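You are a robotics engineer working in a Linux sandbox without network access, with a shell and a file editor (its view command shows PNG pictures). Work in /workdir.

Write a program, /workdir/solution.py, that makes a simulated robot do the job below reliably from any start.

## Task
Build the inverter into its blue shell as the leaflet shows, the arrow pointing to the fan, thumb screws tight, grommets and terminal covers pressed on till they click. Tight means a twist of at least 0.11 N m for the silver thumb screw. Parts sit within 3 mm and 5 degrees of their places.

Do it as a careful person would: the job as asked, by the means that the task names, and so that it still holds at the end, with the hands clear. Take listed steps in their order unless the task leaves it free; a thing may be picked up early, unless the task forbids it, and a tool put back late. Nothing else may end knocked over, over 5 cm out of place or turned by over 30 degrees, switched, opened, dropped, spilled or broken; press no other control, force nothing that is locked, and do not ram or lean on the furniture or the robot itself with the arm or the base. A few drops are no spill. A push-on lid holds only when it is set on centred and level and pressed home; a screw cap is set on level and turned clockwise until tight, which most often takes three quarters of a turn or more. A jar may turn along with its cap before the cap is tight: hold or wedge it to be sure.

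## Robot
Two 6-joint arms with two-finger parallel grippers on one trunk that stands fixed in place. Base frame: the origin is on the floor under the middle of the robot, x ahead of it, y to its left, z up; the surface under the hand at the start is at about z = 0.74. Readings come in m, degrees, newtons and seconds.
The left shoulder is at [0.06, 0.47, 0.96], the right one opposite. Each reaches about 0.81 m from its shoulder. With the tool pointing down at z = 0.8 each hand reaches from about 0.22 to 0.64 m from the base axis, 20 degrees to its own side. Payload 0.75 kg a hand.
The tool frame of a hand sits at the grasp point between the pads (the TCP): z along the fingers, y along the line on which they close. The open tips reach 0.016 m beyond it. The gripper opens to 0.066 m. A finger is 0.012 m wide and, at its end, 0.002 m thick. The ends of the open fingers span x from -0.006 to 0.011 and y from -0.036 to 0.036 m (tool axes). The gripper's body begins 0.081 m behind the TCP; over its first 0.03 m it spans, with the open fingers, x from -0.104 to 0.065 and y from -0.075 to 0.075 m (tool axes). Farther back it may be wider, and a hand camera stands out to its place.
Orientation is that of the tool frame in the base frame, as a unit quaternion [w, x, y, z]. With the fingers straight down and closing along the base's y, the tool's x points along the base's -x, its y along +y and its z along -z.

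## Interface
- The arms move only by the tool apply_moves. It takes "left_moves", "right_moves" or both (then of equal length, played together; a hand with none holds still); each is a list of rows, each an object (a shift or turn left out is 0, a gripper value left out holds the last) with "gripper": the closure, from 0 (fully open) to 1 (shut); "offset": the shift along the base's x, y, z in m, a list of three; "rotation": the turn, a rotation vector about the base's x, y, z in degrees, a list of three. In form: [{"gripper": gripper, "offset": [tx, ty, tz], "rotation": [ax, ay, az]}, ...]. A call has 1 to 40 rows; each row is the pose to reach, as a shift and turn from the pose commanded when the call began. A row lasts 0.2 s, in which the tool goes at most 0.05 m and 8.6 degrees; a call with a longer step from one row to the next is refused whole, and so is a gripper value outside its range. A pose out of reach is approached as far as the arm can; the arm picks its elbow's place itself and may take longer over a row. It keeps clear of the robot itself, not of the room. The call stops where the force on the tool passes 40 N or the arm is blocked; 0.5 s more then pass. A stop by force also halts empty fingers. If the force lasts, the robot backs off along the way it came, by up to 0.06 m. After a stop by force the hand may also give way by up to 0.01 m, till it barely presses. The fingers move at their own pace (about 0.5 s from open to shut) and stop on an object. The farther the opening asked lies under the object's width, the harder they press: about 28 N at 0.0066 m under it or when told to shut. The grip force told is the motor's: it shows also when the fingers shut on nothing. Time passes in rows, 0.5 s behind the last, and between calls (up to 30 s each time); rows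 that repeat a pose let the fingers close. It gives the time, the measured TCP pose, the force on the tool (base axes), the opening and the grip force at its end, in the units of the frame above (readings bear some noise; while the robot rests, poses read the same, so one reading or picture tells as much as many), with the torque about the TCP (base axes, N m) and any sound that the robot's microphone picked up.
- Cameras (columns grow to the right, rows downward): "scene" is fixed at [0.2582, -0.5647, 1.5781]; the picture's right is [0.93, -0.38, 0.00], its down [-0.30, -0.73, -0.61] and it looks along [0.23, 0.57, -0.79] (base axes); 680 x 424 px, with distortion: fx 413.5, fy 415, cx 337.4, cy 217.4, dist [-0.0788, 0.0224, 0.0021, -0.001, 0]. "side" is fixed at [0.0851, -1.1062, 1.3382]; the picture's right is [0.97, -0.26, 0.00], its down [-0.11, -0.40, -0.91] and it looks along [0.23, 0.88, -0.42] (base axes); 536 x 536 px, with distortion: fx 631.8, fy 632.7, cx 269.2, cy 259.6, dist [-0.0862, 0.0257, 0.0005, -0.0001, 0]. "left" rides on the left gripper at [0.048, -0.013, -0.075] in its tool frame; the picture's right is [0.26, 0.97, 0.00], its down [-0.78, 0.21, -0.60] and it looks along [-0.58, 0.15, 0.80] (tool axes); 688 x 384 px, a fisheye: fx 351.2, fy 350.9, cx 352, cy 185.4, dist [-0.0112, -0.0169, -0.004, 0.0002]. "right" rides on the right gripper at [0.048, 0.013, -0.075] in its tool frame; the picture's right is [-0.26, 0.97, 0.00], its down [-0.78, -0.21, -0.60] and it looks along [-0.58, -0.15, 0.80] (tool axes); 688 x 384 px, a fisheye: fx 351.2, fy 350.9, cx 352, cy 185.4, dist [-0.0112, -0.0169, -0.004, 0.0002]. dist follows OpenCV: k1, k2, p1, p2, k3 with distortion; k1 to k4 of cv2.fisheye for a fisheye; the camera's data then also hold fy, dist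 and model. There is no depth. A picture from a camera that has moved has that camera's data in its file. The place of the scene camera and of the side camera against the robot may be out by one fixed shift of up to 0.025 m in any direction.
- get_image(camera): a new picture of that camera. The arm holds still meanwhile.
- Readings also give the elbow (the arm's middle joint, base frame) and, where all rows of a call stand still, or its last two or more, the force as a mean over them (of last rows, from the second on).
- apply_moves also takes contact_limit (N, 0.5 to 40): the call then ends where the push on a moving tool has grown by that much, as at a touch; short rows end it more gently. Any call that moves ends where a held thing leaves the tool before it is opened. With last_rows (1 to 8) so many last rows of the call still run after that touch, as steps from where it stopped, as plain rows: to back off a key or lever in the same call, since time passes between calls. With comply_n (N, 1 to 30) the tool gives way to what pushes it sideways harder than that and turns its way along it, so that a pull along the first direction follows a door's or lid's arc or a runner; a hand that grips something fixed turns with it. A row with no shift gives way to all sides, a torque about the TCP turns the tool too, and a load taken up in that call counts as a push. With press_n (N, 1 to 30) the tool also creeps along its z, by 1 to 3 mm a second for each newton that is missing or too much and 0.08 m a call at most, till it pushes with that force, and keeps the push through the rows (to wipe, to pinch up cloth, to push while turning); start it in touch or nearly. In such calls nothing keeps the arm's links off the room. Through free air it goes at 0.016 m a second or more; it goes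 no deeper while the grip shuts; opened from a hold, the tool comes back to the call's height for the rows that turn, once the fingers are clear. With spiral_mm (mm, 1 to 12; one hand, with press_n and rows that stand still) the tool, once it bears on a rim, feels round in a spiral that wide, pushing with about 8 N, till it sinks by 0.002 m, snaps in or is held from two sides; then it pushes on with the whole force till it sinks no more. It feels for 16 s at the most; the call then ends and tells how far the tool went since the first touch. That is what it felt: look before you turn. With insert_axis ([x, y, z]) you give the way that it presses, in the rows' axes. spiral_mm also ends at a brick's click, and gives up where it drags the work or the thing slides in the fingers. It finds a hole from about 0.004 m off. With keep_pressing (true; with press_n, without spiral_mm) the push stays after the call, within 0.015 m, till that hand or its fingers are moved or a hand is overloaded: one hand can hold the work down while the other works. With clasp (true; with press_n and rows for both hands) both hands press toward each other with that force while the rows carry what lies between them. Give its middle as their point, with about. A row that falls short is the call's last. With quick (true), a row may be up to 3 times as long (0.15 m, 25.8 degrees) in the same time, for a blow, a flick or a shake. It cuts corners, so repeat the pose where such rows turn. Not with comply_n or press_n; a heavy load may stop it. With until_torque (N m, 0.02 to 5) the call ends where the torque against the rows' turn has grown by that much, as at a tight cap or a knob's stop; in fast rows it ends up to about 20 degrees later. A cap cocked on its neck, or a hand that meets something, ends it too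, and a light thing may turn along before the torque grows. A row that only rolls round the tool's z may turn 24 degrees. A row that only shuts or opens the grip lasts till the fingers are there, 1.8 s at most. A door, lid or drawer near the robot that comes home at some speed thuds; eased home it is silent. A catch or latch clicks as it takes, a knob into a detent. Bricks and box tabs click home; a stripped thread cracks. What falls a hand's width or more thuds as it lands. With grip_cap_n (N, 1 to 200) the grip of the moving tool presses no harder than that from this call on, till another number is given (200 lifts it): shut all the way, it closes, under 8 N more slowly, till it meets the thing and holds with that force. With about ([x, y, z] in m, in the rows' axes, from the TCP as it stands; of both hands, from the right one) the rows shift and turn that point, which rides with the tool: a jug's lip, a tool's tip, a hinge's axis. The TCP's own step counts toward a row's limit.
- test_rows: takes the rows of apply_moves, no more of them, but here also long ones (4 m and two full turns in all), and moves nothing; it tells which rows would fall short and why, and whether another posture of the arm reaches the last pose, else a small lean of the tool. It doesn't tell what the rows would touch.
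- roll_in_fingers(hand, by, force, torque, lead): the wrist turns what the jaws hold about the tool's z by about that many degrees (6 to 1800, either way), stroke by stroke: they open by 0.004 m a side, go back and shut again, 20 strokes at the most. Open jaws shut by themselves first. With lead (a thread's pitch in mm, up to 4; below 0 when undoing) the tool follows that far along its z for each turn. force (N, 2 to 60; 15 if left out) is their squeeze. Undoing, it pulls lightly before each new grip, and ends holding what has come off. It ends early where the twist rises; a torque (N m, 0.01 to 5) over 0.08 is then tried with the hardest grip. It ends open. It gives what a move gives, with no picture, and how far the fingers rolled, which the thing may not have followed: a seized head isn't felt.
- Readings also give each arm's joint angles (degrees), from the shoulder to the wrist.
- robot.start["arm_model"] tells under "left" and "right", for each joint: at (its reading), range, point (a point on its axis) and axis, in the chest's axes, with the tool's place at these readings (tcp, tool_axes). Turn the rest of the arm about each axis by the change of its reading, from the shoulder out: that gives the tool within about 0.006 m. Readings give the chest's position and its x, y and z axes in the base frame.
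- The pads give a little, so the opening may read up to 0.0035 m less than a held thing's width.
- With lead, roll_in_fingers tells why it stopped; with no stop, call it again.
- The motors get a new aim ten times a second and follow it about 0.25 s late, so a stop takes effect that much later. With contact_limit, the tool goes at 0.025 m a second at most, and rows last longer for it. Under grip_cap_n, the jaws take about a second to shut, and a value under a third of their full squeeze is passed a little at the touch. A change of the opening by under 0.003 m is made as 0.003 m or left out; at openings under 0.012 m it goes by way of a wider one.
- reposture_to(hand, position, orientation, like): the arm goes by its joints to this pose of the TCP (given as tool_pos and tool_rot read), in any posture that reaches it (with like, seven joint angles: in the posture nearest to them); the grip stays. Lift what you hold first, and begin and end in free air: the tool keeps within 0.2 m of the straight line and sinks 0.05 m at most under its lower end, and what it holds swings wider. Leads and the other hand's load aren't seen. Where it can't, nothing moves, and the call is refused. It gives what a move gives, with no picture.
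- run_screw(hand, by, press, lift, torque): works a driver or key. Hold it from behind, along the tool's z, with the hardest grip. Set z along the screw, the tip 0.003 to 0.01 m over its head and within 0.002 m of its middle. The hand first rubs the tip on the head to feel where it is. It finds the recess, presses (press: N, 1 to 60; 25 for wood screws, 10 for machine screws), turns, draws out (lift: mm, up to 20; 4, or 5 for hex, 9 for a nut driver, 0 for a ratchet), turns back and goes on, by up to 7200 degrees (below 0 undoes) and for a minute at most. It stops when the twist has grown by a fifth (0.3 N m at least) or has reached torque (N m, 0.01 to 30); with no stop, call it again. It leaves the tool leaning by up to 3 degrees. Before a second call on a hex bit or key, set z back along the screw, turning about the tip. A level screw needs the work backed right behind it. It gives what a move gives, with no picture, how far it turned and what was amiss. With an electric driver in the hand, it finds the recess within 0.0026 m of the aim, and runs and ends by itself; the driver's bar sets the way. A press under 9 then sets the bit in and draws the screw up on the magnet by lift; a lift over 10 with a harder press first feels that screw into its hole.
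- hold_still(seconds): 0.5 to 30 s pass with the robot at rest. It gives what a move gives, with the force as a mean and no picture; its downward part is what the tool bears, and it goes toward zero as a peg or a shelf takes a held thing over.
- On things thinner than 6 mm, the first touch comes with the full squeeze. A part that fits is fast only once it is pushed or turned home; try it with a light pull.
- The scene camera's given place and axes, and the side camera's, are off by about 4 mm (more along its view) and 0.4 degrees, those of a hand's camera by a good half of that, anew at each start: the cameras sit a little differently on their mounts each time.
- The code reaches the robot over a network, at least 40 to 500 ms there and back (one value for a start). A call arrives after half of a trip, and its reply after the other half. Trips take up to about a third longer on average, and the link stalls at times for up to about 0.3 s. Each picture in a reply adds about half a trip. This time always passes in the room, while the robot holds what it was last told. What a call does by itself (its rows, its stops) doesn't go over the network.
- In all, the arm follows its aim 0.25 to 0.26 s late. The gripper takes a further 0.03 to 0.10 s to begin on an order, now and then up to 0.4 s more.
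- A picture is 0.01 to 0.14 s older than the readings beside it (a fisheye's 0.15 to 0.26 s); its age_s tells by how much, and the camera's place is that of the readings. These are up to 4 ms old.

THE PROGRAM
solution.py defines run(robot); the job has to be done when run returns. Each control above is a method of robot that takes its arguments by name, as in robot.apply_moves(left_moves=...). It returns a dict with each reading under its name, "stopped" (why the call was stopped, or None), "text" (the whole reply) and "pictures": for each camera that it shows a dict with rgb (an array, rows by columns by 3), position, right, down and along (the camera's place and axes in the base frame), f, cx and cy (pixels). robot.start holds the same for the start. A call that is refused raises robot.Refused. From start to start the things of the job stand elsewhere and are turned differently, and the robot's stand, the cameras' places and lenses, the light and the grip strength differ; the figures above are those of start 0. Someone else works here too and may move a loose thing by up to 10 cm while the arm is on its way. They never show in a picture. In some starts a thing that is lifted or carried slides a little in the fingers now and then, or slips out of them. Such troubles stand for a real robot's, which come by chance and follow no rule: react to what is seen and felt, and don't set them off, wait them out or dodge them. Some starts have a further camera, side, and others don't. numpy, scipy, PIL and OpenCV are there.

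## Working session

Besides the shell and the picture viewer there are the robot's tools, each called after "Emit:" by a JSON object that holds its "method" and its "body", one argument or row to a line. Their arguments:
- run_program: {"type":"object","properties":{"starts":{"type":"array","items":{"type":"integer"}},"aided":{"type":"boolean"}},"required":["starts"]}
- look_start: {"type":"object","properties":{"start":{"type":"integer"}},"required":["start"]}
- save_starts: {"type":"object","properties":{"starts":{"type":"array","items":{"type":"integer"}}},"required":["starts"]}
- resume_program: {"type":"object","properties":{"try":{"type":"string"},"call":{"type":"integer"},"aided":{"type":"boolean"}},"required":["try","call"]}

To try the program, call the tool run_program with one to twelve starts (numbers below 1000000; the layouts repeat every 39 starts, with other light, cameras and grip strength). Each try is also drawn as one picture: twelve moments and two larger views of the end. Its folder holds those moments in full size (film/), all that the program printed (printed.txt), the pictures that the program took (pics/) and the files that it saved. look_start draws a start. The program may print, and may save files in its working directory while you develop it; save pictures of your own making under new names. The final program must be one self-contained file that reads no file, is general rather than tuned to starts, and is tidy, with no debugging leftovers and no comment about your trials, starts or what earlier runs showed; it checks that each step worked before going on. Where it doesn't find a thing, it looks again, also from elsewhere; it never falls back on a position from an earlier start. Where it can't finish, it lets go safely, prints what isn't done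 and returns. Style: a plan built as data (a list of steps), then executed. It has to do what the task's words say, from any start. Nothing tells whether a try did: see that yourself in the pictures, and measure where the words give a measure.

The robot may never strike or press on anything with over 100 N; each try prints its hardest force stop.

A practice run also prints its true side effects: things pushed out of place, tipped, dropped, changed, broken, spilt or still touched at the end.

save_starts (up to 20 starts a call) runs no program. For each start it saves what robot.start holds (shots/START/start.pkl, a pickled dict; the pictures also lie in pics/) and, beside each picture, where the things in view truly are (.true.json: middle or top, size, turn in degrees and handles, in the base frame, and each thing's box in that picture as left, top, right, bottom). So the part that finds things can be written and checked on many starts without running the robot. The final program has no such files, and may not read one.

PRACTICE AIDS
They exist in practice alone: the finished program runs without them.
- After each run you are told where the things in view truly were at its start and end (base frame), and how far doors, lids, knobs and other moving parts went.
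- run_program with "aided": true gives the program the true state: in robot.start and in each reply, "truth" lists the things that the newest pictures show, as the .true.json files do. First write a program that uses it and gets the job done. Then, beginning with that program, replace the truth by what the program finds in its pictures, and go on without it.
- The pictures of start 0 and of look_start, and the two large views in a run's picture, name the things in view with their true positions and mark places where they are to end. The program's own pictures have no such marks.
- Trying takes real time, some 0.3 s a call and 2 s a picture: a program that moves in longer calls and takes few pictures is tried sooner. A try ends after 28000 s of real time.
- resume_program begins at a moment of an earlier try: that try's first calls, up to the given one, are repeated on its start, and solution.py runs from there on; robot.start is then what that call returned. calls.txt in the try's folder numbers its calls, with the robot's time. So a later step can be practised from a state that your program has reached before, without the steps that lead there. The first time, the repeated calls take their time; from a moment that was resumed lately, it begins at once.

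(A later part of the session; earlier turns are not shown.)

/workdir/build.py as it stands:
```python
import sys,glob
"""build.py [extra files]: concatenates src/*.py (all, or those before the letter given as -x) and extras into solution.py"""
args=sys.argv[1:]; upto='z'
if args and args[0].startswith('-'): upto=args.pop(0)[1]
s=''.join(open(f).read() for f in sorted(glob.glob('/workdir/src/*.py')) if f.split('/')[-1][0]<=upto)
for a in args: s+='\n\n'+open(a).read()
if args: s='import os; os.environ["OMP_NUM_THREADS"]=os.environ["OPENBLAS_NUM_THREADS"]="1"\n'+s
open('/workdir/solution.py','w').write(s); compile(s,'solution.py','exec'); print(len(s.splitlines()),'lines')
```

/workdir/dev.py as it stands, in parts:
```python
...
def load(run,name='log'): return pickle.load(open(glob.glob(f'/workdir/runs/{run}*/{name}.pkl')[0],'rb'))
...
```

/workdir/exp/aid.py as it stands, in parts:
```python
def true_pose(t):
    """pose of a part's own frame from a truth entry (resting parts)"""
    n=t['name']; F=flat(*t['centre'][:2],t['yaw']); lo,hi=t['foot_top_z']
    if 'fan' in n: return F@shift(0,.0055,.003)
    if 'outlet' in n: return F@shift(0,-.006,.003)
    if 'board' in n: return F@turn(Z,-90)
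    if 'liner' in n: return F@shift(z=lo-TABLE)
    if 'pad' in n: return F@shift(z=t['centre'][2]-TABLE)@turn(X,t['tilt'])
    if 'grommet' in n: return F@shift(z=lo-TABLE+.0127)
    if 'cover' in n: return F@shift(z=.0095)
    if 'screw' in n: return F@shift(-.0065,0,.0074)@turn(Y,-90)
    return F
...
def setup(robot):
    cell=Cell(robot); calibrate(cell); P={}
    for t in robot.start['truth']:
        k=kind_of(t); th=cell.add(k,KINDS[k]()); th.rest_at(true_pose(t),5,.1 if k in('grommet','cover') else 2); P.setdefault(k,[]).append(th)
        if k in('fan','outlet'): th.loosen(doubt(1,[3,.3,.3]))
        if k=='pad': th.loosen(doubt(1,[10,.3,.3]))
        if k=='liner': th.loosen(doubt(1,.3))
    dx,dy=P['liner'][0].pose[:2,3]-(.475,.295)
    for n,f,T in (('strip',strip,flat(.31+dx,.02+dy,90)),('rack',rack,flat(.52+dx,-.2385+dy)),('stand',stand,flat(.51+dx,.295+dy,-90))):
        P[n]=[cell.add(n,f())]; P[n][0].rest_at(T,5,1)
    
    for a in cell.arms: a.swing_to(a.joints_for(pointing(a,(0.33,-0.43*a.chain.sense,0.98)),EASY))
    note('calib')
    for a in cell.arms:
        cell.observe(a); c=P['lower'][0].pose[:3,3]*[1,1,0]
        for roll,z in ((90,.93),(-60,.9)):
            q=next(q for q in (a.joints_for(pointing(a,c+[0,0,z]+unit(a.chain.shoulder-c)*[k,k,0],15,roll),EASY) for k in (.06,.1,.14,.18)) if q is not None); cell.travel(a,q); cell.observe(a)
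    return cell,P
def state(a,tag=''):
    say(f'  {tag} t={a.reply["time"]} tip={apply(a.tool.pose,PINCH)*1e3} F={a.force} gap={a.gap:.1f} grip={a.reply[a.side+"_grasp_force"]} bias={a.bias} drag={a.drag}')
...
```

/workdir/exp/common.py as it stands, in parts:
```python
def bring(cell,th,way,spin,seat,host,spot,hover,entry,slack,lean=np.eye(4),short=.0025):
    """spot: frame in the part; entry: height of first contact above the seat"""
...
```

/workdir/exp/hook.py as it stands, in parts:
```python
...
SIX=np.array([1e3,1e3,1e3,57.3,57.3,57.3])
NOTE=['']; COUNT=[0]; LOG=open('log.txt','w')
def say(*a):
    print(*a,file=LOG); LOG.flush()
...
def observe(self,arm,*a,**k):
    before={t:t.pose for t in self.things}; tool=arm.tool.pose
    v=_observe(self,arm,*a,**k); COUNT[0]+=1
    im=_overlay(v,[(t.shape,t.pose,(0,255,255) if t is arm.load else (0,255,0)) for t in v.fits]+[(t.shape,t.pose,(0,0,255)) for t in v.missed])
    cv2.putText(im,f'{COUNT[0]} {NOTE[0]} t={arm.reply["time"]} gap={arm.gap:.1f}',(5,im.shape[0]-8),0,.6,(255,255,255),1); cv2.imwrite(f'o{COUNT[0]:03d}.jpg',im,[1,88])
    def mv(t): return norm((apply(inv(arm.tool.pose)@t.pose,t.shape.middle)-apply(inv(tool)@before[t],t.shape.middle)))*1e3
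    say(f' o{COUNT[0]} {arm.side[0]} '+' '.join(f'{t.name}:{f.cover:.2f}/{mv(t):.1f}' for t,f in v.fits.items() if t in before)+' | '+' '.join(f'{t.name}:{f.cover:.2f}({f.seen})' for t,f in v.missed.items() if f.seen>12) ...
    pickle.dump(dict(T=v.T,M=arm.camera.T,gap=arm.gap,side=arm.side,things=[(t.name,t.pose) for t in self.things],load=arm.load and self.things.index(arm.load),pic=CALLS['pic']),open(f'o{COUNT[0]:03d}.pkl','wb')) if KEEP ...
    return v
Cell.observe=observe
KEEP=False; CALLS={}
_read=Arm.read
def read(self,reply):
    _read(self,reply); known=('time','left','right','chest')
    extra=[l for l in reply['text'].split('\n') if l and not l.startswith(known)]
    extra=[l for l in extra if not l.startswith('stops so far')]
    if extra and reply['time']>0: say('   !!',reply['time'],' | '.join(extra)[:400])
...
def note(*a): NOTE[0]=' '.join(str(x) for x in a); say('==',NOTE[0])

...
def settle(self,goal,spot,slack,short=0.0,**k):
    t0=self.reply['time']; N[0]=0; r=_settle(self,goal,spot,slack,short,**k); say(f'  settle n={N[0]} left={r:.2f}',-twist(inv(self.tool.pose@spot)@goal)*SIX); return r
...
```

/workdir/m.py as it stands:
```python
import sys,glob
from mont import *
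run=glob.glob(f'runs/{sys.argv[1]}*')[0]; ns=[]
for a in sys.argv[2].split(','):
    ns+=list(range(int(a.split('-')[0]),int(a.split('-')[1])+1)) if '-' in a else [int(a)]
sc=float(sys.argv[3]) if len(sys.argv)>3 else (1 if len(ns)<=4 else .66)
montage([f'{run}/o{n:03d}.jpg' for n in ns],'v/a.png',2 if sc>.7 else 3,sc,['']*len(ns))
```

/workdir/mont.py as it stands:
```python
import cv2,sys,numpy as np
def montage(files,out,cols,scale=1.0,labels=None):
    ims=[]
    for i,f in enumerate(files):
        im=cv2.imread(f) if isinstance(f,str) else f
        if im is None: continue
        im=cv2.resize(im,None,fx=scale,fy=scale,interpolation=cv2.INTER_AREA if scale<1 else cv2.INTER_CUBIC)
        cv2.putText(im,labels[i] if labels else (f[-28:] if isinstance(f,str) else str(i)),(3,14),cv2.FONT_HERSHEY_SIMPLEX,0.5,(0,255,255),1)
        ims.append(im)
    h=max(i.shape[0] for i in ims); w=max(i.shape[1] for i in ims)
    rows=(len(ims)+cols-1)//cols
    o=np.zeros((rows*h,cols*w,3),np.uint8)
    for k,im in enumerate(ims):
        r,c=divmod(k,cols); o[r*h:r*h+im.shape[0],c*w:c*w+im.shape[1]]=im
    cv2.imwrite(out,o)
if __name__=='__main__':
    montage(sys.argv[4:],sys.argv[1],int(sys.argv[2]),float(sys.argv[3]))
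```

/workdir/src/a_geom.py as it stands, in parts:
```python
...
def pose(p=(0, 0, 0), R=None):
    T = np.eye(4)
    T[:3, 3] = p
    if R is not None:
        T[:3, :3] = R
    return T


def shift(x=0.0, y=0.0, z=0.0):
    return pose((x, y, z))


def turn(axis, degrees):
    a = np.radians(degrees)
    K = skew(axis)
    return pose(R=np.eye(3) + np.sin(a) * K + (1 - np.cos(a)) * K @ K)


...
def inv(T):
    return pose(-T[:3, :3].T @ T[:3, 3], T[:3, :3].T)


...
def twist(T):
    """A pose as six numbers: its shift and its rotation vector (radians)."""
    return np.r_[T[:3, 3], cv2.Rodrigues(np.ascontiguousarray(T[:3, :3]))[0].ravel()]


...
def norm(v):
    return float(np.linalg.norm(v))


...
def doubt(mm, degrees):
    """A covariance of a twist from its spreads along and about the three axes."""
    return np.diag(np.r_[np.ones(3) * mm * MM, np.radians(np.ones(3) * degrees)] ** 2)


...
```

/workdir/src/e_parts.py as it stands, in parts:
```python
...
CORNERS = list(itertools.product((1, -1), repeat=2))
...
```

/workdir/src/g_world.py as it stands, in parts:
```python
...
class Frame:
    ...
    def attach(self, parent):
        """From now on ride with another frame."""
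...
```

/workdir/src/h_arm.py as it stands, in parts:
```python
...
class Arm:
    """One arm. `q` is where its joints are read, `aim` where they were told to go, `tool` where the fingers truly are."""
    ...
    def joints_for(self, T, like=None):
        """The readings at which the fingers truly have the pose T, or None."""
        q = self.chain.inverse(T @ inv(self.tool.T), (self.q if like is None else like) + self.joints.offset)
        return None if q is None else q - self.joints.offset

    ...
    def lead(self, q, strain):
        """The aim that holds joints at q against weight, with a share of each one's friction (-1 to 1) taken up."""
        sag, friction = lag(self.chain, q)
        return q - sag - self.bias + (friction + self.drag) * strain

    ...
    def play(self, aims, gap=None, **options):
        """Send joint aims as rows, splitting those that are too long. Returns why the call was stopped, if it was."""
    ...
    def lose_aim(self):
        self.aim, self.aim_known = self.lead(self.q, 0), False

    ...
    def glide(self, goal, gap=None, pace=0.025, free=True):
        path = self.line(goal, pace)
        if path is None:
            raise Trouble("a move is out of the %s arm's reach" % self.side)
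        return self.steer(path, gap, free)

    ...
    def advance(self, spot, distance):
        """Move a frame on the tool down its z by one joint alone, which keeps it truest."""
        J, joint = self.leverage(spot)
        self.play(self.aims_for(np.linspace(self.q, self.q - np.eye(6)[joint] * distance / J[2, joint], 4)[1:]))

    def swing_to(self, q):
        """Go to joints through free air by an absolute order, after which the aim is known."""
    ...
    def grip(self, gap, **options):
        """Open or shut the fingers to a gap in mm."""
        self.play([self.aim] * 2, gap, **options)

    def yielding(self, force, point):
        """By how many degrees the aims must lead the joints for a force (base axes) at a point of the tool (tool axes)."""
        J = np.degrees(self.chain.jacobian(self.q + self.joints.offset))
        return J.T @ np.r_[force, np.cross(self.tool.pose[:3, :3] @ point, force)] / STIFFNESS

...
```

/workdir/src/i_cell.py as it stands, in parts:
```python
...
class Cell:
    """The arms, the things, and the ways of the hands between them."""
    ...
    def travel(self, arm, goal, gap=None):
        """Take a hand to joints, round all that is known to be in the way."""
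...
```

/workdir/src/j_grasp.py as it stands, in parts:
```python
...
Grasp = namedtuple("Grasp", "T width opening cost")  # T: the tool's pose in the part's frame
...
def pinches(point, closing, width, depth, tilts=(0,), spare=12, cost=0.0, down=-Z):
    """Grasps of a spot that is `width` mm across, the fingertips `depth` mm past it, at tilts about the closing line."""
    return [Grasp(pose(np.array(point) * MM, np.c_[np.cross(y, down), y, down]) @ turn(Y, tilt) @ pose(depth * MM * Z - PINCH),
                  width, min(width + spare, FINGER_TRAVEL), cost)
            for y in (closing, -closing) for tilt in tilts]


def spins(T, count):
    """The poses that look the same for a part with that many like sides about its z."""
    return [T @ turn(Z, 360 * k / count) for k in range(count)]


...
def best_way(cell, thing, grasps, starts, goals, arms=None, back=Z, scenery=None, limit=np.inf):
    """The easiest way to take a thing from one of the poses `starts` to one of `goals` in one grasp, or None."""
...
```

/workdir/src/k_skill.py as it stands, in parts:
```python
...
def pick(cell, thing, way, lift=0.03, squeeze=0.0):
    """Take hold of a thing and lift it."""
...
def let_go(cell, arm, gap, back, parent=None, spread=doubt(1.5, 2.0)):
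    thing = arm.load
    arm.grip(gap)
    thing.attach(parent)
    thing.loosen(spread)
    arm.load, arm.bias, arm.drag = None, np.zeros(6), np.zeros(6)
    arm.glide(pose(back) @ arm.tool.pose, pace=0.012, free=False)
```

```bash
cd /workdir; for s in 27 30; do sed -n '8,$p' runs/014_start$s/log.txt | cut -c1-150; echo; done
```

```text
  weigh [np.float64(-5.5), np.float64(3.9)] -0.8
== fan right 0.12 [25. 35. 93.  6. 51. 22.] [  42.   32.   98.    2.   49. -140.]
 o7 r lower:0.93/2.4 upper:0.94/2.3 rack:0.92/1.4 fan:0.70/1.7 outlet:0.50/3.5 cover:0.99/4.7 grommet:0.87/2.1 | 
 o8 r lower:0.81/0.3 upper:0.81/0.6 rack:0.91/0.4 fan:0.70/0.1 outlet:0.49/0.7 cover:0.97/1.0 grommet:0.89/0.2 | 
  settle n=1 left=0.73 [-0.73 -0.6   0.5   0.04  0.2   0.24]
 o9 r fan:0.67/0.8 lower:0.93/0.5 upper:0.94/0.6 rack:0.91/0.4 outlet:0.41/0.4 cover:0.98/0.3 grommet:0.87/0.4 | 
  picked t=56.1 tip=[ 467.89 -263.5   808.26] F=[-1.4 -0.7 -1.8] gap=15.1 grip=33.3 bias=[-0.03 -0.01  0.03  0.16  0.03 -0.1 ] drag=[ 0.02  0.   -0.01
  inhand [ 0.96  0.09  0.17  1.12 -0.03 -0.27]
 o10 r fan:0.67/0.1 lower:0.64/0.9 strip:0.92/1.5 upper:0.79/2.5 | screw:0.34(144)
  hover [-1.29  0.49 67.16 -0.56 -0.06  0.21]
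  glided [ 0.78 -0.74 32.11  0.03 -0.18  0.13]
 o11 r fan:0.66/0.0 lower:0.62/0.6 strip:0.84/0.8 upper:0.71/0.6 screw:0.49/0.7 screw:0.49/2.1 | 
  seen [ 0.77 -0.28 32.35  0.08 -0.16  0.09]
  settle n=3 left=0.78 [ 0.99  0.47  2.2   0.54 -0.14  0.58]
 o12 r fan:0.64/0.0 lower:0.59/0.4 strip:0.86/0.4 upper:0.69/0.5 screw:0.52/0.6 | screw:0.30(142)
  seen [ 0.78  0.2  28.67  0.44 -0.11  0.54] sd [0.24 0.21 0.27 0.18 0.21 0.1 ]
  settle n=0 left=0.68 [ 0.78  0.21  2.07  0.44 -0.11  0.54]
  advanced [-0.91 -0.22 24.05  0.21  0.42  0.32] t=74.7 tip=[ 386.9  -172.16  796.84] F=[-2.7 -2.1 -1.4] gap=15.1 grip=33.2 bias=[-0.01 -0.06  0.08  0
 o13 r fan:0.64/0.0 lower:0.59/0.2 strip:0.87/0.2 upper:0.77/0.2 screw:0.50/0.2 | screw:0.36(142)
  seen [-0.79 -0.14 24.14  0.23  0.39  0.31]
  h=0.015 [ 0.61  0.43 13.64 -0.06 -0.06  0.03] t=77.7 tip=[ 388.21 -171.35  786.36] F=[ 0.4  1.1 -2.4] gap=15.1 grip=33.1 bias=[-0.01 -0.06  0.08  0.
 o14 r fan:0.65/0.0 lower:0.56/0.3 strip:0.86/0.4 upper:0.80/0.1 | screw:0.38(108) screw:0.37(139)
  seen [ 0.35  0.46 13.65 -0.07 -0.    0.08]
  h=0.006 [-0.67 -0.28  5.12 -0.09  0.11 -0.12] t=80.5 tip=[ 387.09 -172.04  777.81] F=[-1.9 -1.5 -2.5] gap=15.1 grip=33.0 bias=[-0.01 -0.06  0.08  0.
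 o15 r fan:0.57/0.0 lower:0.56/0.7 strip:0.88/0.8 upper:0.86/0.3 | screw:0.20(76) screw:0.37(141)
  seen [-0.15 -0.06  5.11 -0.13  0.06 -0.18]
  h=-0.001 [ 0.22 -0.11  0.64  0.13 -0.05 -0.15] t=83.2 tip=[ 387.89 -171.96  773.34] F=[ 2.4  2.1 -0.1] gap=15.1 grip=33.4 bias=[-0.01 -0.06  0.08  0
 o16 r fan:0.58/0.0 lower:0.57/0.3 strip:0.92/0.3 upper:0.90/0.2 | screw:0.06(64) screw:0.36(143)
  seen [ 0.06  0.07  0.74  0.12 -0.02 -0.14]
 o17 r lower:0.60/0.2 strip:0.90/0.4 upper:0.65/0.4 fan:0.60/0.6 | screw:0.30(71) screw:0.32(140)
  result [ 0.03 -0.17  0.6  -1.55 -0.25 -0.14]
== outlet right 0.18 [16. 40. 84. 10. 69. 11.] [  62.   58.   48.  -12.   66. -116.]
 o18 r lower:0.63/0.9 upper:0.64/1.1 rack:0.54/0.5 outlet:0.55/0.6 cover:0.85/0.9 | 
 o19 r lower:0.56/0.7 upper:0.75/0.3 rack:0.61/0.3 outlet:0.60/0.3 cover:1.00/0.5 | 
  settle n=1 left=0.87 [ 0.77  0.87 -0.02  0.25 -0.42  0.06]
 o20 r outlet:0.73/0.9 lower:0.47/0.5 upper:0.67/0.4 rack:0.81/0.2 cover:0.81/0.2 | 
  picked t=107.5 tip=[ 467.26 -325.18  809.4 ] F=[ 3.8  1.  -2.6] gap=23.5 grip=33.0 bias=[-0.05  0.06 -0.1  -0.02  0.06 -0.07] drag=[ 0.    0.    0. 
  inhand [ 1.23 -1.55  0.63 -2.23 -0.92 -0.11]
 o21 r outlet:0.61/0.1 lower:0.45/1.0 strip:0.98/2.1 board:0.60/3.8 liner:0.60/2.7 stand:0.50/1.7 pad:0.84/2.7 grommet:0.91/2.6 | fan:0.09(81) screw:0
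  hover [ 2.16  0.05 66.45  0.03 -0.6   0.26]
  glided [ 0.04  0.82 31.68  0.15 -0.07 -0.09]
 o22 r outlet:0.65/0.0 strip:0.93/0.6 liner:0.61/0.5 stand:0.61/0.6 pad:0.77/0.7 grommet:0.90/0.6 | lower:0.36(210) board:0.24(72) fan:0.00(45) screw:
  seen [ 0.47  0.57 31.57  0.16 -0.23 -0.09]
  settle n=4 left=1.14 [-0.09 -0.98  1.13 -0.03 -0.09  0.08]
 o23 r outlet:0.64/0.0 strip:0.97/0.2 liner:0.61/0.3 stand:0.88/0.3 pad:0.77/0.3 grommet:0.94/0.3 | lower:0.37(223) board:0.20(64) fan:0.00(31) screw:
  seen [-0.11 -0.97 27.7  -0.02 -0.15  0.01] sd [0.32 0.26 0.39 0.2  0.27 0.11]
  settle n=5 left=1.18 [-0.89 -1.22  3.44 -0.5  -0.26 -0.14]
  advanced [ 0.47  0.39 25.05 -0.27 -0.6  -0.14] t=134.6 tip=[386.78  40.08 800.  ] F=[ 5.  11.1 -1.8] gap=23.5 grip=33.2 bias=[-0.01  0.2   0.02  0.1
 o24 r outlet:0.66/0.0 strip:0.94/0.3 liner:0.59/0.3 stand:1.00/0.4 pad:0.83/0.4 grommet:0.86/0.3 | lower:0.35(229) board:0.21(66) fan:0.00(19) screw:
  seen [ 0.43  0.38 25.01 -0.23 -0.61 -0.05]
  h=0.015 [ 0.17 -0.77 19.41 -0.41  0.24 -0.06] t=137.6 tip=[386.61  41.17 794.34] F=[ 5.5  9.9 -0.5] gap=23.5 grip=33.0 bias=[-0.01  0.2   0.02  0.13
 o25 r outlet:0.49/0.1 strip:0.96/0.3 liner:0.58/0.2 stand:0.68/0.2 pad:0.79/0.2 grommet:0.96/0.3 | lower:0.28(203) board:0.26(72) screw:0.21(152)
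  seen [ 0.24 -0.93 19.59 -0.43  0.2  -0.1 ]
  h=0.006 [-0.12 -0.76  8.46 -0.44  0.21 -0.15] t=140.8 tip=[386.89  41.15 783.34] F=[ 5.1 11.  -1. ] gap=23.5 grip=32.9 bias=[-0.01  0.2   0.02  0.13
 o26 r outlet:0.48/0.0 strip:0.97/0.1 liner:0.60/0.2 stand:1.00/0.2 pad:0.76/0.2 grommet:0.61/0.1 | lower:0.20(187) board:0.20(125) screw:0.22(149)
  seen [-0.16 -0.82  8.57 -0.44  0.26 -0.12]
  h=-0.001 [-0.2  -1.21  1.1  -0.4   0.11  0.02] t=143.7 tip=[387.03  41.61 775.96] F=[ 0.2  0.5 -2.1] gap=23.5 grip=33.1 bias=[-0.01  0.2   0.02  0.1
 o27 r strip:0.99/0.1 liner:0.55/0.2 pad:0.70/0.3 | outlet:0.38(180) lower:0.14(182) board:0.19(134) screw:0.25(146)
  seen [-0.22 -1.2   1.06 -0.39  0.1  -0.03]
 o28 r strip:1.00/0.5 board:0.69/0.4 liner:0.65/0.5 stand:0.53/0.5 outlet:0.64/0.7 pad:0.83/0.5 screw:0.58/2.8 grommet:0.97/0.5 | lower:0.31(321) fan:
  result [-1.27 -0.7   1.03 -1.66  1.03 -0.37]
== upper right 0.04 [ -3.  11. 136.   4.  32.  81.] [ 51.  43.  70.   2.  66. -42.]
 o29 r upper:0.95/0.8 | 
 o30 r upper:0.94/0.2 | 
  settle n=0 left=0.87 [ 0.3   0.56 -0.61  0.09 -0.11  0.04]
 o31 r upper:0.93/0.1 | 
  picked t=169.3 tip=[ 337.4  -474.82  802.01] F=[ 0.5  0.5 -4.1] gap=41.6 grip=33.1 bias=[-0.05 -0.02 -0.05 -0.02  0.04  0.04] drag=[0. 0. 0. 0. 0. 0
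  inhand [ 0.34  0.14  0.43  0.23 -0.06 -0.12]
  weigh [np.float64(-9.4), np.float64(0.9)] -4.25
 o32 r upper:0.97/0.0 strip:0.98/1.6 board:0.45/1.8 grommet:0.92/1.2 grommet:0.84/4.3 grommet:0.90/1.7 grommet:0.94/1.4 | 
  hover [-2.11  1.79 55.51  0.49  0.97  0.09]
  glided [-1.39  0.7  31.91  0.18  0.08  0.13]
 o33 r upper:0.95/0.0 strip:0.98/0.1 board:0.58/0.4 grommet:0.93/0.2 grommet:0.64/0.2 grommet:0.91/0.1 | 
  seen [-1.33  0.73 31.91  0.21  0.15  0.09]
  settle n=10 left=1.78 [ 0.95  0.23  2.09  0.38 -0.17 -0.07]
 o34 r upper:0.96/0.0 strip:0.95/0.4 board:0.61/0.6 grommet:0.93/0.3 grommet:0.80/0.4 grommet:0.92/0.4 | 
  seen [ 1.09  0.04 31.62  0.35 -0.24 -0.1 ] sd [0.35 0.46 0.27 0.18 0.16 0.11]
  settle n=5 left=1.03 [ 0.07 -0.68  2.92  0.39 -0.18  0.21]
  advanced [-0.84  0.09 28.75  0.71  0.16  0.22] t=207.6 tip=[387.54 -66.66 832.16] F=[-2.8 -2.5 -3.8] gap=41.6 grip=33.4 bias=[-0.06  0.33  0.3   0.0
 o35 r upper:0.90/0.0 strip:0.99/0.2 board:0.58/0.2 grommet:0.91/0.3 grommet:0.89/0.3 grommet:0.90/0.2 | 
  seen [-0.62 -0.01 28.79  0.64  0.05  0.24]
  h=0.015 [ 0.01 -0.34 16.68 -0.26  0.24  0.16] t=210.9 tip=[387.42 -65.74 820.09] F=[ 0.1  1.3 -3.8] gap=41.6 grip=33.4 bias=[-0.06  0.33  0.3   0.05
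 o36 r lower:0.97/0.5 strip:1.00/0.5 board:0.66/0.3 grommet:0.87/0.6 grommet:0.50/0.5 grommet:0.93/0.6 | upper:0.04(159)
  seen [ 0.09  0.16 16.64 -0.22  0.23  0.09]
  h=0.006 [ 1.33 -0.5   8.28 -0.02 -0.41 -0.17] t=213.9 tip=[387.75 -64.77 811.69] F=[ 0.8  1.2 -3.5] gap=41.6 grip=33.2 bias=[-0.06  0.33  0.3   0.05
 o37 r lower:1.00/0.2 strip:0.98/0.4 board:0.66/0.6 liner:0.83/0.6 grommet:0.89/0.4 grommet:0.88/0.5 | upper:0.07(159) grommet:0.38(16)
  seen [ 1.41 -0.61  8.23 -0.13 -0.37 -0.05]
  h=-0.001 [ 1.32 -1.24  1.17 -0.42 -0.23 -0.16] t=216.9 tip=[388.27 -64.64 804.6 ] F=[ 3.   0.9 -3.8] gap=41.6 grip=32.6 bias=[-0.06  0.33  0.3   0.0
 o38 r upper:0.85/0.0 lower:1.00/0.1 strip:0.99/0.3 board:0.78/0.3 liner:0.77/0.3 grommet:0.86/0.4 grommet:0.79/0.4 | 
  seen [ 1.2  -1.14  1.15 -0.33 -0.19 -0.23]
 o39 r lower:0.75/0.3 strip:0.97/0.5 upper:0.68/2.2 board:0.46/0.7 grommet:0.97/0.3 grommet:0.95/0.3 grommet:0.93/0.5 | screw:0.07(84)
  result [ 0.05 -2.15  2.19  0.65  0.96  0.51]
 o40 r lower:0.61/1.2 strip:0.87/1.0 upper:0.40/0.8 rack:0.65/1.1 fan:0.78/0.8 grommet:0.95/0.9 | 
  result [ 0.44 -2.05  1.85  0.56  0.97  0.55]
 o41 r lower:0.79/1.3 strip:0.76/1.4 rack:0.50/1.1 fan:0.83/1.1 | upper:0.30(211) screw:0.22(142)
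  result [ 0.36 -2.03  1.86  0.53  0.94  0.55]

  weigh [np.float64(-5.3), np.float64(3.4)] -0.95
== fan right 0.19 [15. 50. 66.  9. 78. 10.] [  39.   32.  101.  -15.   36. -133.]
 o7 r lower:0.71/0.5 upper:1.00/0.8 rack:0.82/1.8 fan:0.79/1.2 outlet:0.44/1.8 | screw:0.30(89)
 o8 r lower:0.53/0.7 rack:0.90/0.3 fan:0.69/0.5 outlet:0.54/0.4 screw:0.43/0.6 | 
  settle n=2 left=1.19 [ 1.19  0.56 -0.76  0.54 -0.37  0.16]
 o9 r fan:0.75/1.0 lower:0.68/0.6 upper:0.79/0.7 rack:0.88/0.6 outlet:0.52/0.7 grommet:0.93/0.5 | screw:0.20(54)
  picked t=54.0 tip=[ 517.8  -310.43  807.25] F=[10.8  2.7 -1.8] gap=15.0 grip=32.8 bias=[ 0.03 -0.1   0.15 -0.03 -0.04  0.07] drag=[ 0.    0.    0.04
  inhand [-1.09  0.31 -0.45  1.41 -0.17 -0.43]
 o10 r fan:0.71/0.1 lower:0.76/1.1 strip:0.99/1.0 upper:0.97/1.9 rack:0.93/2.2 cover:0.78/1.3 | outlet:0.37(73)
  hover [-0.56 -0.48 65.51 -0.07  0.37  0.18]
  glided [-0.48 -1.01 32.33 -0.12  0.18 -0.41]
 o11 r fan:0.73/0.1 lower:0.73/0.5 strip:0.99/0.4 upper:1.00/0.6 rack:0.94/0.6 cover:1.00/0.4 | 
  seen [-0.63 -0.65 32.21 -0.09  0.11 -0.34]
  settle n=2 left=0.32 [ 0.86  0.83  2.67  0.19 -0.06 -0.07]
 o12 r fan:0.74/0.0 lower:0.74/0.3 strip:1.00/0.3 upper:1.00/0.4 rack:0.98/0.3 cover:1.00/0.3 | outlet:0.00(23)
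  seen [ 1.03  0.57 29.35  0.11 -0.03 -0.09] sd [0.19 0.22 0.26 0.21 0.18 0.09]
  settle n=0 left=0.52 [ 1.03  0.58  2.75  0.11 -0.03 -0.09]
  advanced [-0.13  0.31 23.93 -0.12  0.42  0.  ] t=70.5 tip=[ 453.88 -194.08  797.42] F=[-3.9 -3.3 -1.6] gap=15.0 grip=33.1 bias=[-0.01 -0.01  0.13  0
 o13 r fan:0.73/0.0 lower:0.69/0.1 strip:1.00/0.2 upper:1.00/0.1 rack:0.93/0.1 cover:1.00/0.1 | 
  seen [-0.22  0.21 23.87 -0.13  0.43  0.01]
  h=0.015 [-0.19  0.42 14.82  0.03 -0.13 -0.04] t=73.2 tip=[ 453.57 -194.03  788.36] F=[-4.5 -2.  -2. ] gap=15.0 grip=33.6 bias=[-0.01 -0.01  0.13  0.
 o14 r fan:0.72/0.0 lower:0.66/0.2 strip:0.99/0.1 rack:0.98/0.3 screw:0.51/0.2 | 
  seen [-0.06  0.56 14.83  0.05 -0.16 -0.02]
  h=0.006 [ 0.4   0.13  5.16 -0.04 -0.26 -0.  ] t=75.8 tip=[ 454.13 -194.27  778.7 ] F=[-2.6 -3.6 -3.1] gap=15.0 grip=33.5 bias=[-0.01 -0.01  0.13  0.
 o15 r fan:0.72/0.0 lower:0.65/0.2 strip:1.00/0.3 rack:0.97/0.2 screw:0.49/0.2 | 
  seen [ 0.2   0.31  5.23 -0.03 -0.28 -0.04]
  h=-0.001 [ 0.89  0.58  0.47  0.09 -0.06 -0.14] t=78.3 tip=[ 454.78 -193.9   774.03] F=[-5.2 -3.1  1.9] gap=15.0 grip=32.9 bias=[-0.01 -0.01  0.13  0
 o16 r fan:0.71/0.0 lower:0.64/0.2 strip:1.00/0.2 rack:0.94/0.2 screw:0.46/0.3 | 
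  seen [ 0.75  0.7   0.45  0.05 -0.07 -0.13]
 o17 r lower:0.65/0.6 strip:1.00/0.9 rack:0.93/0.8 fan:0.78/1.0 cover:0.90/1.0 screw:0.61/0.4 grommet:0.84/0.9 | outlet:0.16(49)
  result [ 0.91  1.16  0.13  0.42 -0.73 -0.33]
== outlet right 0.24 [12. 47. 70.  2. 78.  9.] [  56.   62.   39.  -12.   69. -124.]
 o18 r lower:0.40/0.6 rack:0.47/0.7 outlet:0.56/0.7 | 
 o19 r upper:0.84/0.2 rack:0.49/0.2 outlet:0.71/0.2 | 
  settle n=2 left=1.13 [ 0.75  1.1   0.79  0.26  0.07 -0.01]
 o20 r outlet:0.63/0.1 lower:0.64/0.2 upper:1.00/0.6 rack:1.00/0.3 | 
  picked t=102.5 tip=[ 518.07 -370.5   812.19] F=[ 8.5  1.5 -0.7] gap=23.5 grip=32.7 bias=[-0.07 -0.05 -0.25  0.06  0.15 -0.04] drag=[0.  0.1 0.1 0.  
  inhand [ 0.36  0.17 -1.15  0.34  0.06 -0.  ]
 o21 r outlet:0.67/0.1 lower:0.54/1.9 strip:1.00/1.7 board:0.85/1.9 liner:0.65/2.7 stand:0.96/3.0 pad:0.98/1.9 | fan:0.00(51) screw:0.35(144)
  hover [ 2.82  2.28 60.6   0.3  -0.51 -0.25]
  glided [ 1.65  0.82 26.33  0.57 -0.47  0.36]
 o22 r outlet:0.69/0.0 strip:1.00/1.3 liner:0.68/2.3 stand:1.00/2.4 pad:0.82/2.5 | lower:0.30(116) board:0.33(40) screw:0.32(139)
  seen [ 1.37  0.07 27.41  0.19 -0.46  0.2 ]
  settle n=10 left=5.62 [-1.45 -3.11  9.24 -0.2   0.42 -0.2 ]
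 o23 r outlet:0.69/0.0 strip:1.00/0.6 board:0.66/0.9 liner:0.59/1.0 stand:0.83/1.0 pad:0.84/1.0 | lower:0.30(145) screw:0.38(143)
  seen [-1.36 -2.82 35.3  -0.09  0.43 -0.19] sd [0.39 0.25 0.47 0.17 0.28 0.12]
  settle n=1 left=0.95 [-0.65 -1.11  3.64  0.43  0.19 -0.15]
  advanced [-0.25 -1.63 28.32  0.47  0.03 -0.15] t=131.1 tip=[448.89  20.31 804.69] F=[-2. -3. -2.] gap=23.5 grip=32.7 bias=[ 0.04  0.11  0.52  0.02 -
 o24 r outlet:0.68/0.0 strip:1.00/0.5 liner:0.70/1.0 stand:0.92/1.1 pad:0.77/1.1 | lower:0.31(108) board:0.29(34) screw:0.33(142)
  seen [-0.33 -1.89 28.89  0.3   0.05 -0.23]
  h=0.015 [-0.58 -0.31 20.12 -0.32  0.09 -0.19] t=133.9 tip=[449.23  18.51 796.4 ] F=[ -8.3 -13.8  -2.1] gap=23.5 grip=32.6 bias=[ 0.04  0.11  0.52  0
 o25 r outlet:0.68/0.0 strip:1.00/0.4 board:0.90/0.3 liner:0.67/0.1 stand:0.95/0.2 pad:0.90/0.1 | lower:0.34(101) screw:0.36(137)
  seen [-0.77 -0.27 20.04 -0.29  0.14 -0.16]
  h=0.006 [-1.38 -0.95 14.24 -0.29  0.15 -0.15] t=136.7 tip=[449.99  19.17 790.52] F=[-11.7 -17.7  -0.3] gap=23.5 grip=33.2 bias=[ 0.04  0.11  0.52  0
 o26 r outlet:0.69/0.0 strip:0.58/1.0 liner:0.41/0.4 | lower:0.08(107) board:0.11(18) stand:0.00(19) pad:0.00(23) screw:0.20(138)
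  seen [-1.36 -1.01 13.9  -0.34  0.38 -0.07]
 o27 r strip:0.91/3.1 liner:0.75/4.3 stand:0.63/4.1 pad:0.87/3.7 screw:0.44/5.9 | lower:0.31(246) board:0.39(28) fan:0.00(54) outlet:0.28(253) screw:0
  result [-1.66 -1.59 15.92 -0.47  0.33  0.1 ]
== upper right 0.01 [ 12.  12. 135.   1.  33. -97.] [ 44.  49.  59.   1.  72. -50.]
 o28 r lower:0.69/3.4 strip:0.91/3.0 upper:0.96/1.6 rack:0.46/2.5 grommet:0.96/1.4 grommet:0.90/1.4 | fan:0.29(49)
 o29 r lower:0.62/1.1 strip:0.95/1.0 upper:0.96/0.7 rack:0.50/0.9 grommet:0.96/0.7 grommet:0.94/0.6 | fan:0.00(28)
  settle n=1 left=0.89 [ 0.34  0.89 -0.05  0.52 -0.07  0.18]
 o30 r upper:0.94/0.3 lower:0.66/0.4 strip:0.92/0.4 rack:0.53/0.2 grommet:0.96/0.3 | 
  picked t=156.9 tip=[ 337.52 -416.99  802.74] F=[-1.8 -1.2 -5.4] gap=41.5 grip=33.4 bias=[-0.   -0.14 -0.01 -0.03 -0.01  0.09] drag=[ 0.    0.    0. 
  inhand [ 0.71  0.25  0.12  0.28 -0.06 -0.1 ]
  weigh [np.float64(-10.4), np.float64(0.7)] -4.8500000000000005
 o31 r upper:0.97/0.0 strip:0.99/1.0 liner:0.93/1.5 grommet:0.97/1.1 | screw:0.19(97)
  hover [-2.62  1.66 57.17  0.16  0.4  -0.1 ]
  glided [-0.17  0.07 29.62  0.23  0.16  0.03]
 o32 r upper:0.94/0.0 strip:1.00/1.3 liner:0.90/0.8 stand:0.66/0.9 grommet:0.96/1.4 | screw:0.19(90)
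  seen [-0.57  0.88 29.93  0.43  0.25 -0.07]
  settle n=5 left=0.68 [ 0.62 -0.36  1.69  0.18 -0.   -0.06]
 o33 r upper:0.97/0.0 strip:1.00/1.1 liner:0.88/1.4 stand:0.66/1.5 grommet:0.95/1.1 | screw:0.23(96)
  seen [ 0.95 -0.95 31.2  -0.05 -0.13 -0.13] sd [0.33 0.4  0.27 0.16 0.13 0.1 ]
  settle n=1 left=0.57 [ 0.08 -0.26  1.82  0.06 -0.01 -0.13]
  advanced [-0.27 -0.02 29.03  0.22  0.15 -0.13] t=178.3 tip=[450.9  -89.11 832.89] F=[ 2.1  1.4 -1.6] gap=41.5 grip=33.2 bias=[ 0.01  0.19  0.31 -0.0
 o34 r upper:0.96/0.0 strip:1.00/0.2 liner:0.86/0.4 stand:0.65/0.5 grommet:0.94/0.3 | screw:0.19(91)
  seen [-0.26  0.04 28.95  0.26  0.17 -0.11]
  h=0.015 [-0.23  0.2  12.05  0.19  0.25  0.25] t=181.1 tip=[450.69 -89.03 815.91] F=[ 0.7 -0.8 -5.8] gap=41.5 grip=32.9 bias=[ 0.01  0.19  0.31 -0.03
 o35 r lower:1.00/0.5 strip:1.00/0.6 board:0.53/0.5 liner:0.88/0.4 stand:0.57/0.4 grommet:0.96/0.5 | upper:0.27(120) outlet:0.00(62) screw:0.22(63)
  seen [ 0.11  0.57 12.09  0.08  0.2   0.2 ]
  h=0.006 [-0.99  1.25  3.75  0.34 -0.03 -0.02] t=183.6 tip=[449.81 -89.92 807.58] F=[-7.8 -7.3 -4.9] gap=41.5 grip=33.4 bias=[ 0.01  0.19  0.31 -0.03
 o36 r lower:0.96/0.9 strip:0.99/0.9 board:0.69/1.1 liner:0.94/1.0 stand:0.58/1.0 grommet:0.94/0.8 | upper:0.23(116) outlet:0.07(73) screw:0.17(35)
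  seen [-1.31  1.42  2.97  0.3  -0.   -0.03]
  h=-0.001 [ 1.53 -0.49  2.9  -0.19  0.15 -0.19] t=186.0 tip=[451.23 -87.21 806.71] F=[-6.3 -6.2 -2.6] gap=41.5 grip=32.7 bias=[ 0.01  0.19  0.31 -0.0
 o37 r upper:0.83/0.1 lower:1.00/0.1 strip:1.00/0.1 board:0.88/0.2 liner:0.97/0.4 stand:0.62/0.4 grommet:0.96/0.3 | outlet:0.04(72) screw:0.19(36)
  seen [ 1.62 -0.49  2.98 -0.28  0.08 -0.17]
 o38 r lower:0.90/0.8 strip:1.00/0.9 upper:0.64/1.8 board:0.59/1.1 liner:0.96/1.1 screw:0.83/0.9 grommet:0.98/0.7 | outlet:0.00(78) screw:0.16(96)
  result [ 2.12 -1.78  3.05  0.22  1.28  0.33]
 o39 r lower:0.74/0.2 strip:0.87/0.5 board:0.46/0.4 rack:0.82/0.5 fan:0.57/0.5 | upper:0.39(263) outlet:0.00(41)
  result [ 2.14 -1.75  3.04  0.2   1.32  0.35]
 o40 r lower:0.91/0.3 strip:0.94/0.9 rack:0.63/0.9 fan:0.97/0.5 cover:0.86/1.0 grommet:0.99/0.8 | upper:0.29(199)
  result [ 2.08 -1.75  3.07  0.21  1.32  0.37]
```

```bash
cd /workdir; tail -3 runs/014_start27/calls.txt; tail -2 runs/014_start30/calls.txt; python m.py 014_start27 8,12,16,19,23,28,30,34,36,39,40,41 .62
```

```text
121 226.0 s get_image
122 230.9 s apply_moves
123 231.2 s get_image
114 199.1 s apply_moves
115 199.2 s get_image
```

View /workdir/v/a.png

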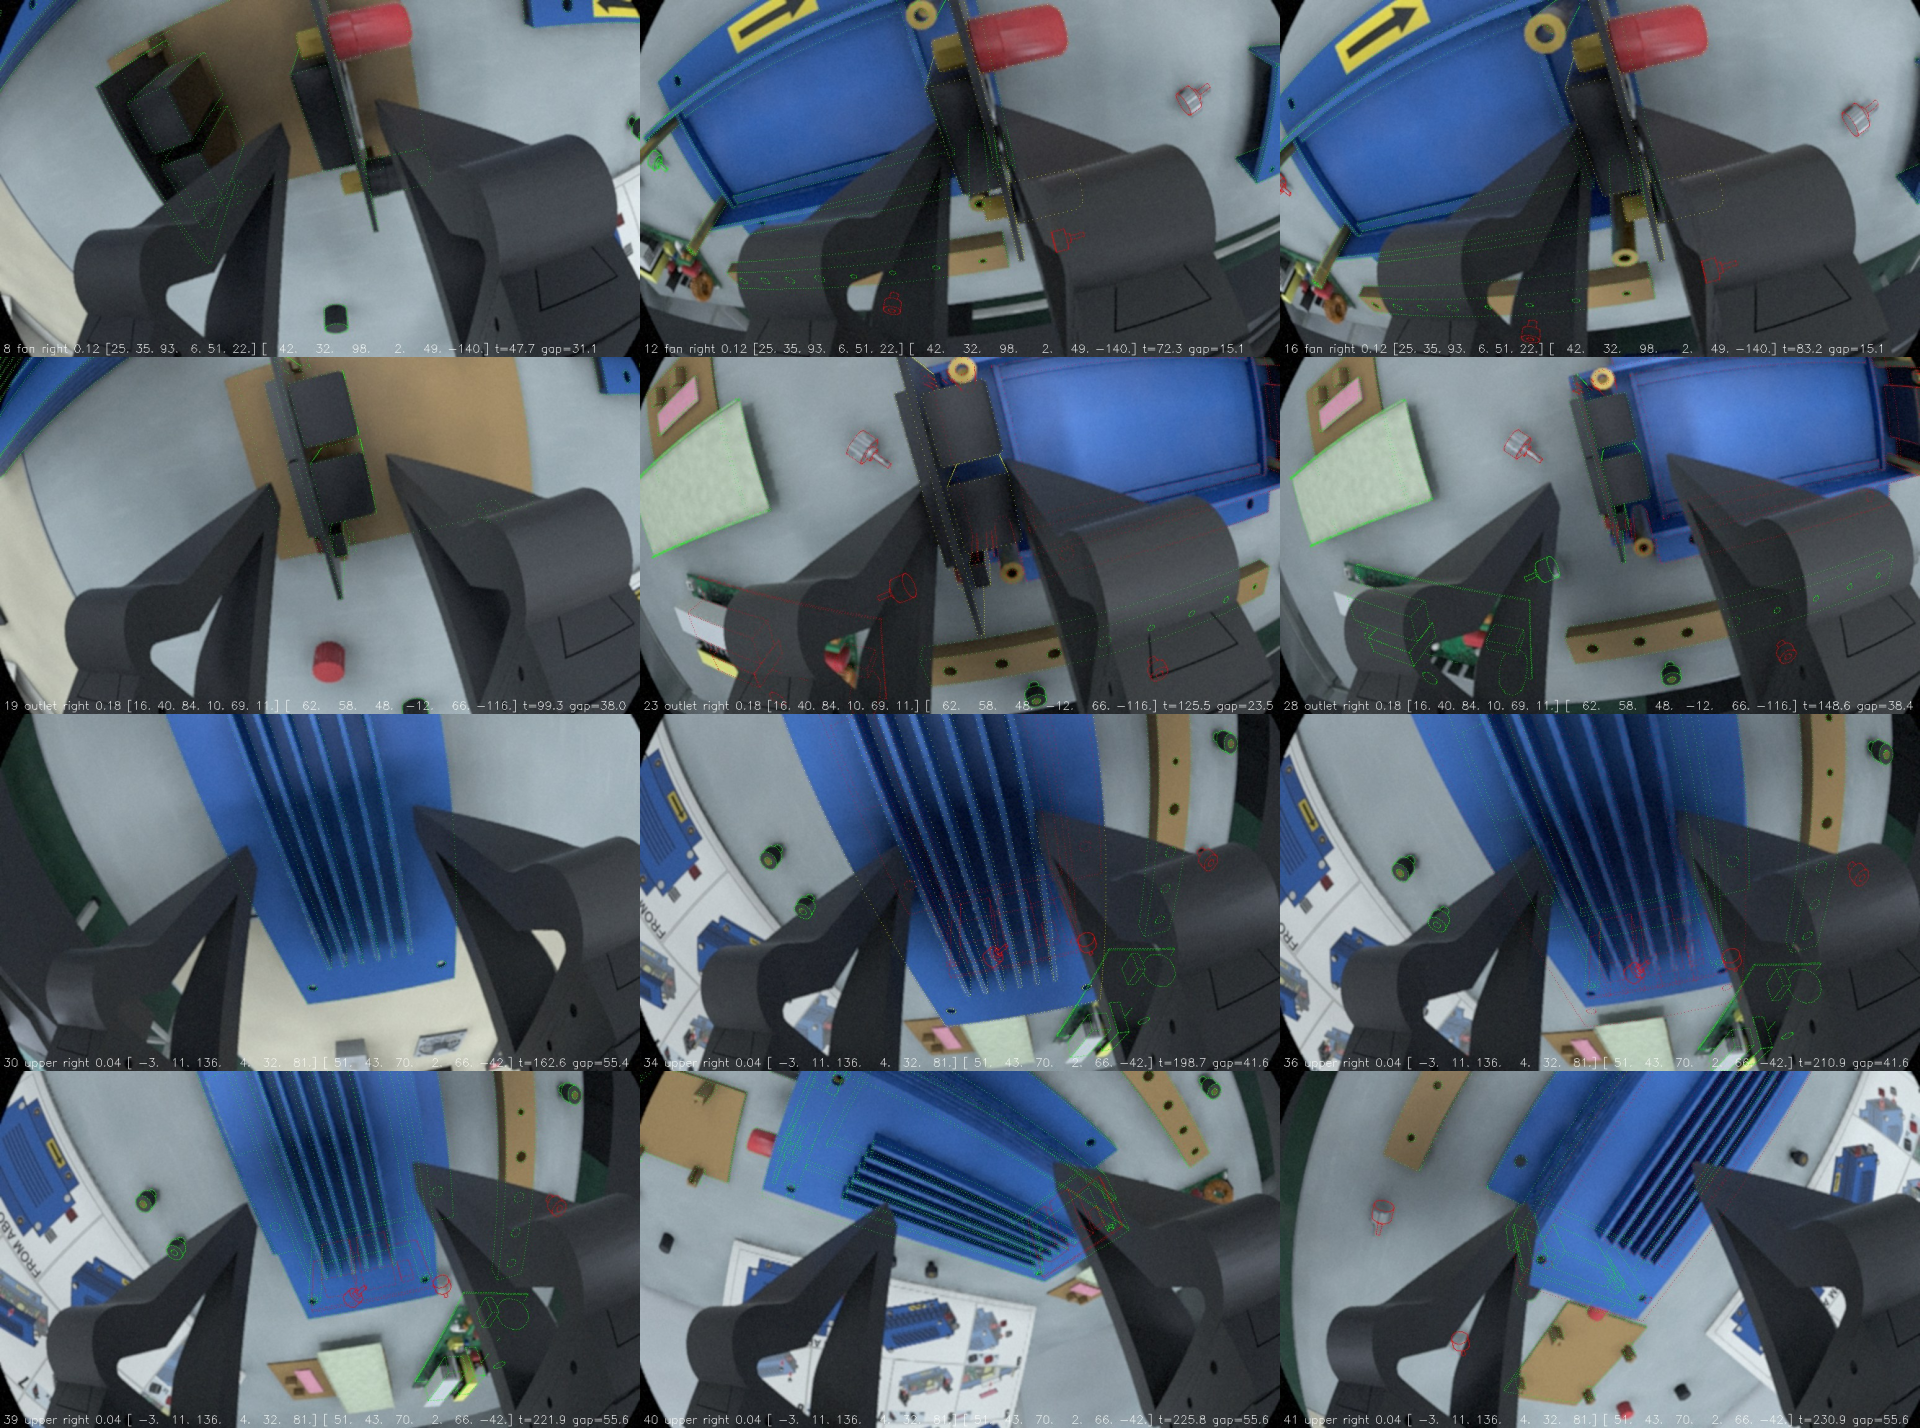

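```bash
cd /workdir; python - <<'E'
s=open('exp/hook.py').read()
s=s.replace("KEEP=False; CALLS={}","""KEEP=True; CALLS={}
_take=Arm.take
def take(self,picture): CALLS['pic']=dict(picture,rgb=cv2.imencode('.webp',picture['rgb'],[64,101])[1]); return _take(self,picture)
Arm.take=take""")
s=s.replace("things=[(t.name,t.pose) for t in self.things]","things=[(t.name,t.pose) for t in self.things],note=NOTE[0],tool=arm.tool.pose")
s+='''
_steer=Arm.steer; STE=open('steers.txt','w')
def steer(self,path,*a,**k):
    q=self.q; b=self.bias.copy(); d=self.drag.copy(); r=_steer(self,path,*a,**k); late=path[-1]-([q]+list(path))[len(path)//2]
    STE.write(self.side+' '+(self.load.name if self.load else '-')+' '+' '.join(f'{x:.3f}' for x in np.r_[path[-1],late,self.q-path[-1],b,d])+'\\n'); STE.flush(); return r
Arm.steer=steer
'''
open('exp/hook.py','w').write(s)
s=open('exp/aid.py').read()
s=s.replace("    cell=Cell(robot); calibrate","""    if 'left' not in robot.start.get('pictures',{}) or 'right' not in robot.start['pictures']:
        seen={}; pics={}
        for c in ('scene','left','right'):
            r=robot.get_image(camera=c); pics.update(r['pictures']); seen.update({(t['name'],tuple(t['centre'])):t for t in r['truth']})
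        for h in ('left','right'): r=robot.apply_moves(**{h+'_moves':[{'gripper':0}]*3})
        for c in ('left','right'): pics.update(robot.get_image(camera=c)['pictures'])
        robot.start=dict(r,pictures=pics,truth=list(seen.values()))
    cell=Cell(robot); calibrate""")
s=s.replace("    if 'liner' in n:","    if 'liner' in n or 'upper' in n:").replace("for roll,z in ((90,.93),(-60,.9))","for roll,z in ((90,.94),(-60,.91))")
open('exp/aid.py','w').write(s)
E
cat > exp/e5.py <<'E'
def run(robot):
    cell,P=setup(robot); shell=P['lower'][0]; up=P['upper'][0]; L,R=cell.arms
    up.attach(shell)
    G=pinches((0,0,0),Y,14.8,3,(45,-45,55,-55,35,-35),spare=12)[:6]
    holes=[shift(a*.101,b*.0375,.031+.0075) for a,b in CORNERS]
    for n in range(2):
        ways=[(best_way(cell,g,G,[g.pose@turn(Z,k*180) for k in (0,1)],[T for h in holes for T in spins(up.pose@shift(z=.01)@h,12)]),g) for g in P['screw']]
        say([w[0] and round(w[0].cost,2) for w in ways]); ways=[w for w in ways if w[0]]
        if not ways: break
        way,th=min(ways,key=lambda w:w[0].cost); a=way.arm; P['screw'].remove(th)
        seat=shift(z=-.01)@inv(up.pose)@way.place.pose; holes=[h for h in holes if norm((h-seat)[:3,3])>.01]
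        note('screw',n,a.side,round(way.cost,2),way.pick.q.round(),way.place.q.round())
        spin=pick(cell,th,way); state(a,'picked'); say('  inhand',twist(way.grasp.T@th.T@spin)*SIX)
        goal,where,S=bring(cell,th,way,spin,seat,up,shift(z=-.0175),.03,.010,(.35,.35,1.2,2,2,5))
        a.advance(S(),.0025+.002); state(a,f'advanced {where()}'); cell.observe(a); say('  seen',where())
        base=a.aim; tip=S()[:3,3]
        for F in (3,6,9):
            a.play([base+a.yielding(-F*Z,tip)]*3); state(a,f'F={F} {where()}'); cell.observe(a)
        a.play([a.lead(a.q,0)]*2)
        a.grip(19); cell.observe(a)
        let_go(cell,a,way.grasp.opening,-.03*a.tool.pose[:3,2]+.01*Z,up,doubt(1,5)); cell.observe(a); say('  result',twist(inv(seat)@th.T@spin)*SIX)
        h=(inv(seat)@th.T@spin)[2,3]
        top=[Grasp(turn(X,180)@shift(z=.003-.016),14.8,28,0)]
        w=best_way(cell,th,top,spins(up.pose@seat@shift(z=h),12),spins(up.pose@seat@shift(z=h),12))
        if not w: say('no top grasp'); continue
        a=w.arm; g=lambda d: up.pose@rel0@top[0].T@shift(z=-d); rel0=inv(up.pose)@w.pick.pose
        note('turn',a.side,w.pick.q.round()); cell.travel(a,a.joints_for(g(.03),w.pick.q),28); cell.observe(a); a.glide(g(.012)); cell.observe(a); a.glide(g(0),pace=.005); tips=shift(z=.013)@turn(X,180)
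        a.settle(g(0)@tips,tips,(.5,.5,.7,1,1,5)); cell.observe(a)
        for k in range(4):
            a.read(robot.roll_in_fingers(hand=a.side,by=1080,force=15,torque=.15,lead=.7)); a.lose_aim(); state(a,f'rolled {twist(inv(g(0))@a.tool.pose)*SIX}'); cell.observe(a)
        a.swing_to(a.joints_for(shift(z=.04)@a.tool.pose)); cell.observe(a)
E
python build.py exp/hook.py exp/aid.py exp/common.py exp/e5.py
```

```text
1344 lines
```

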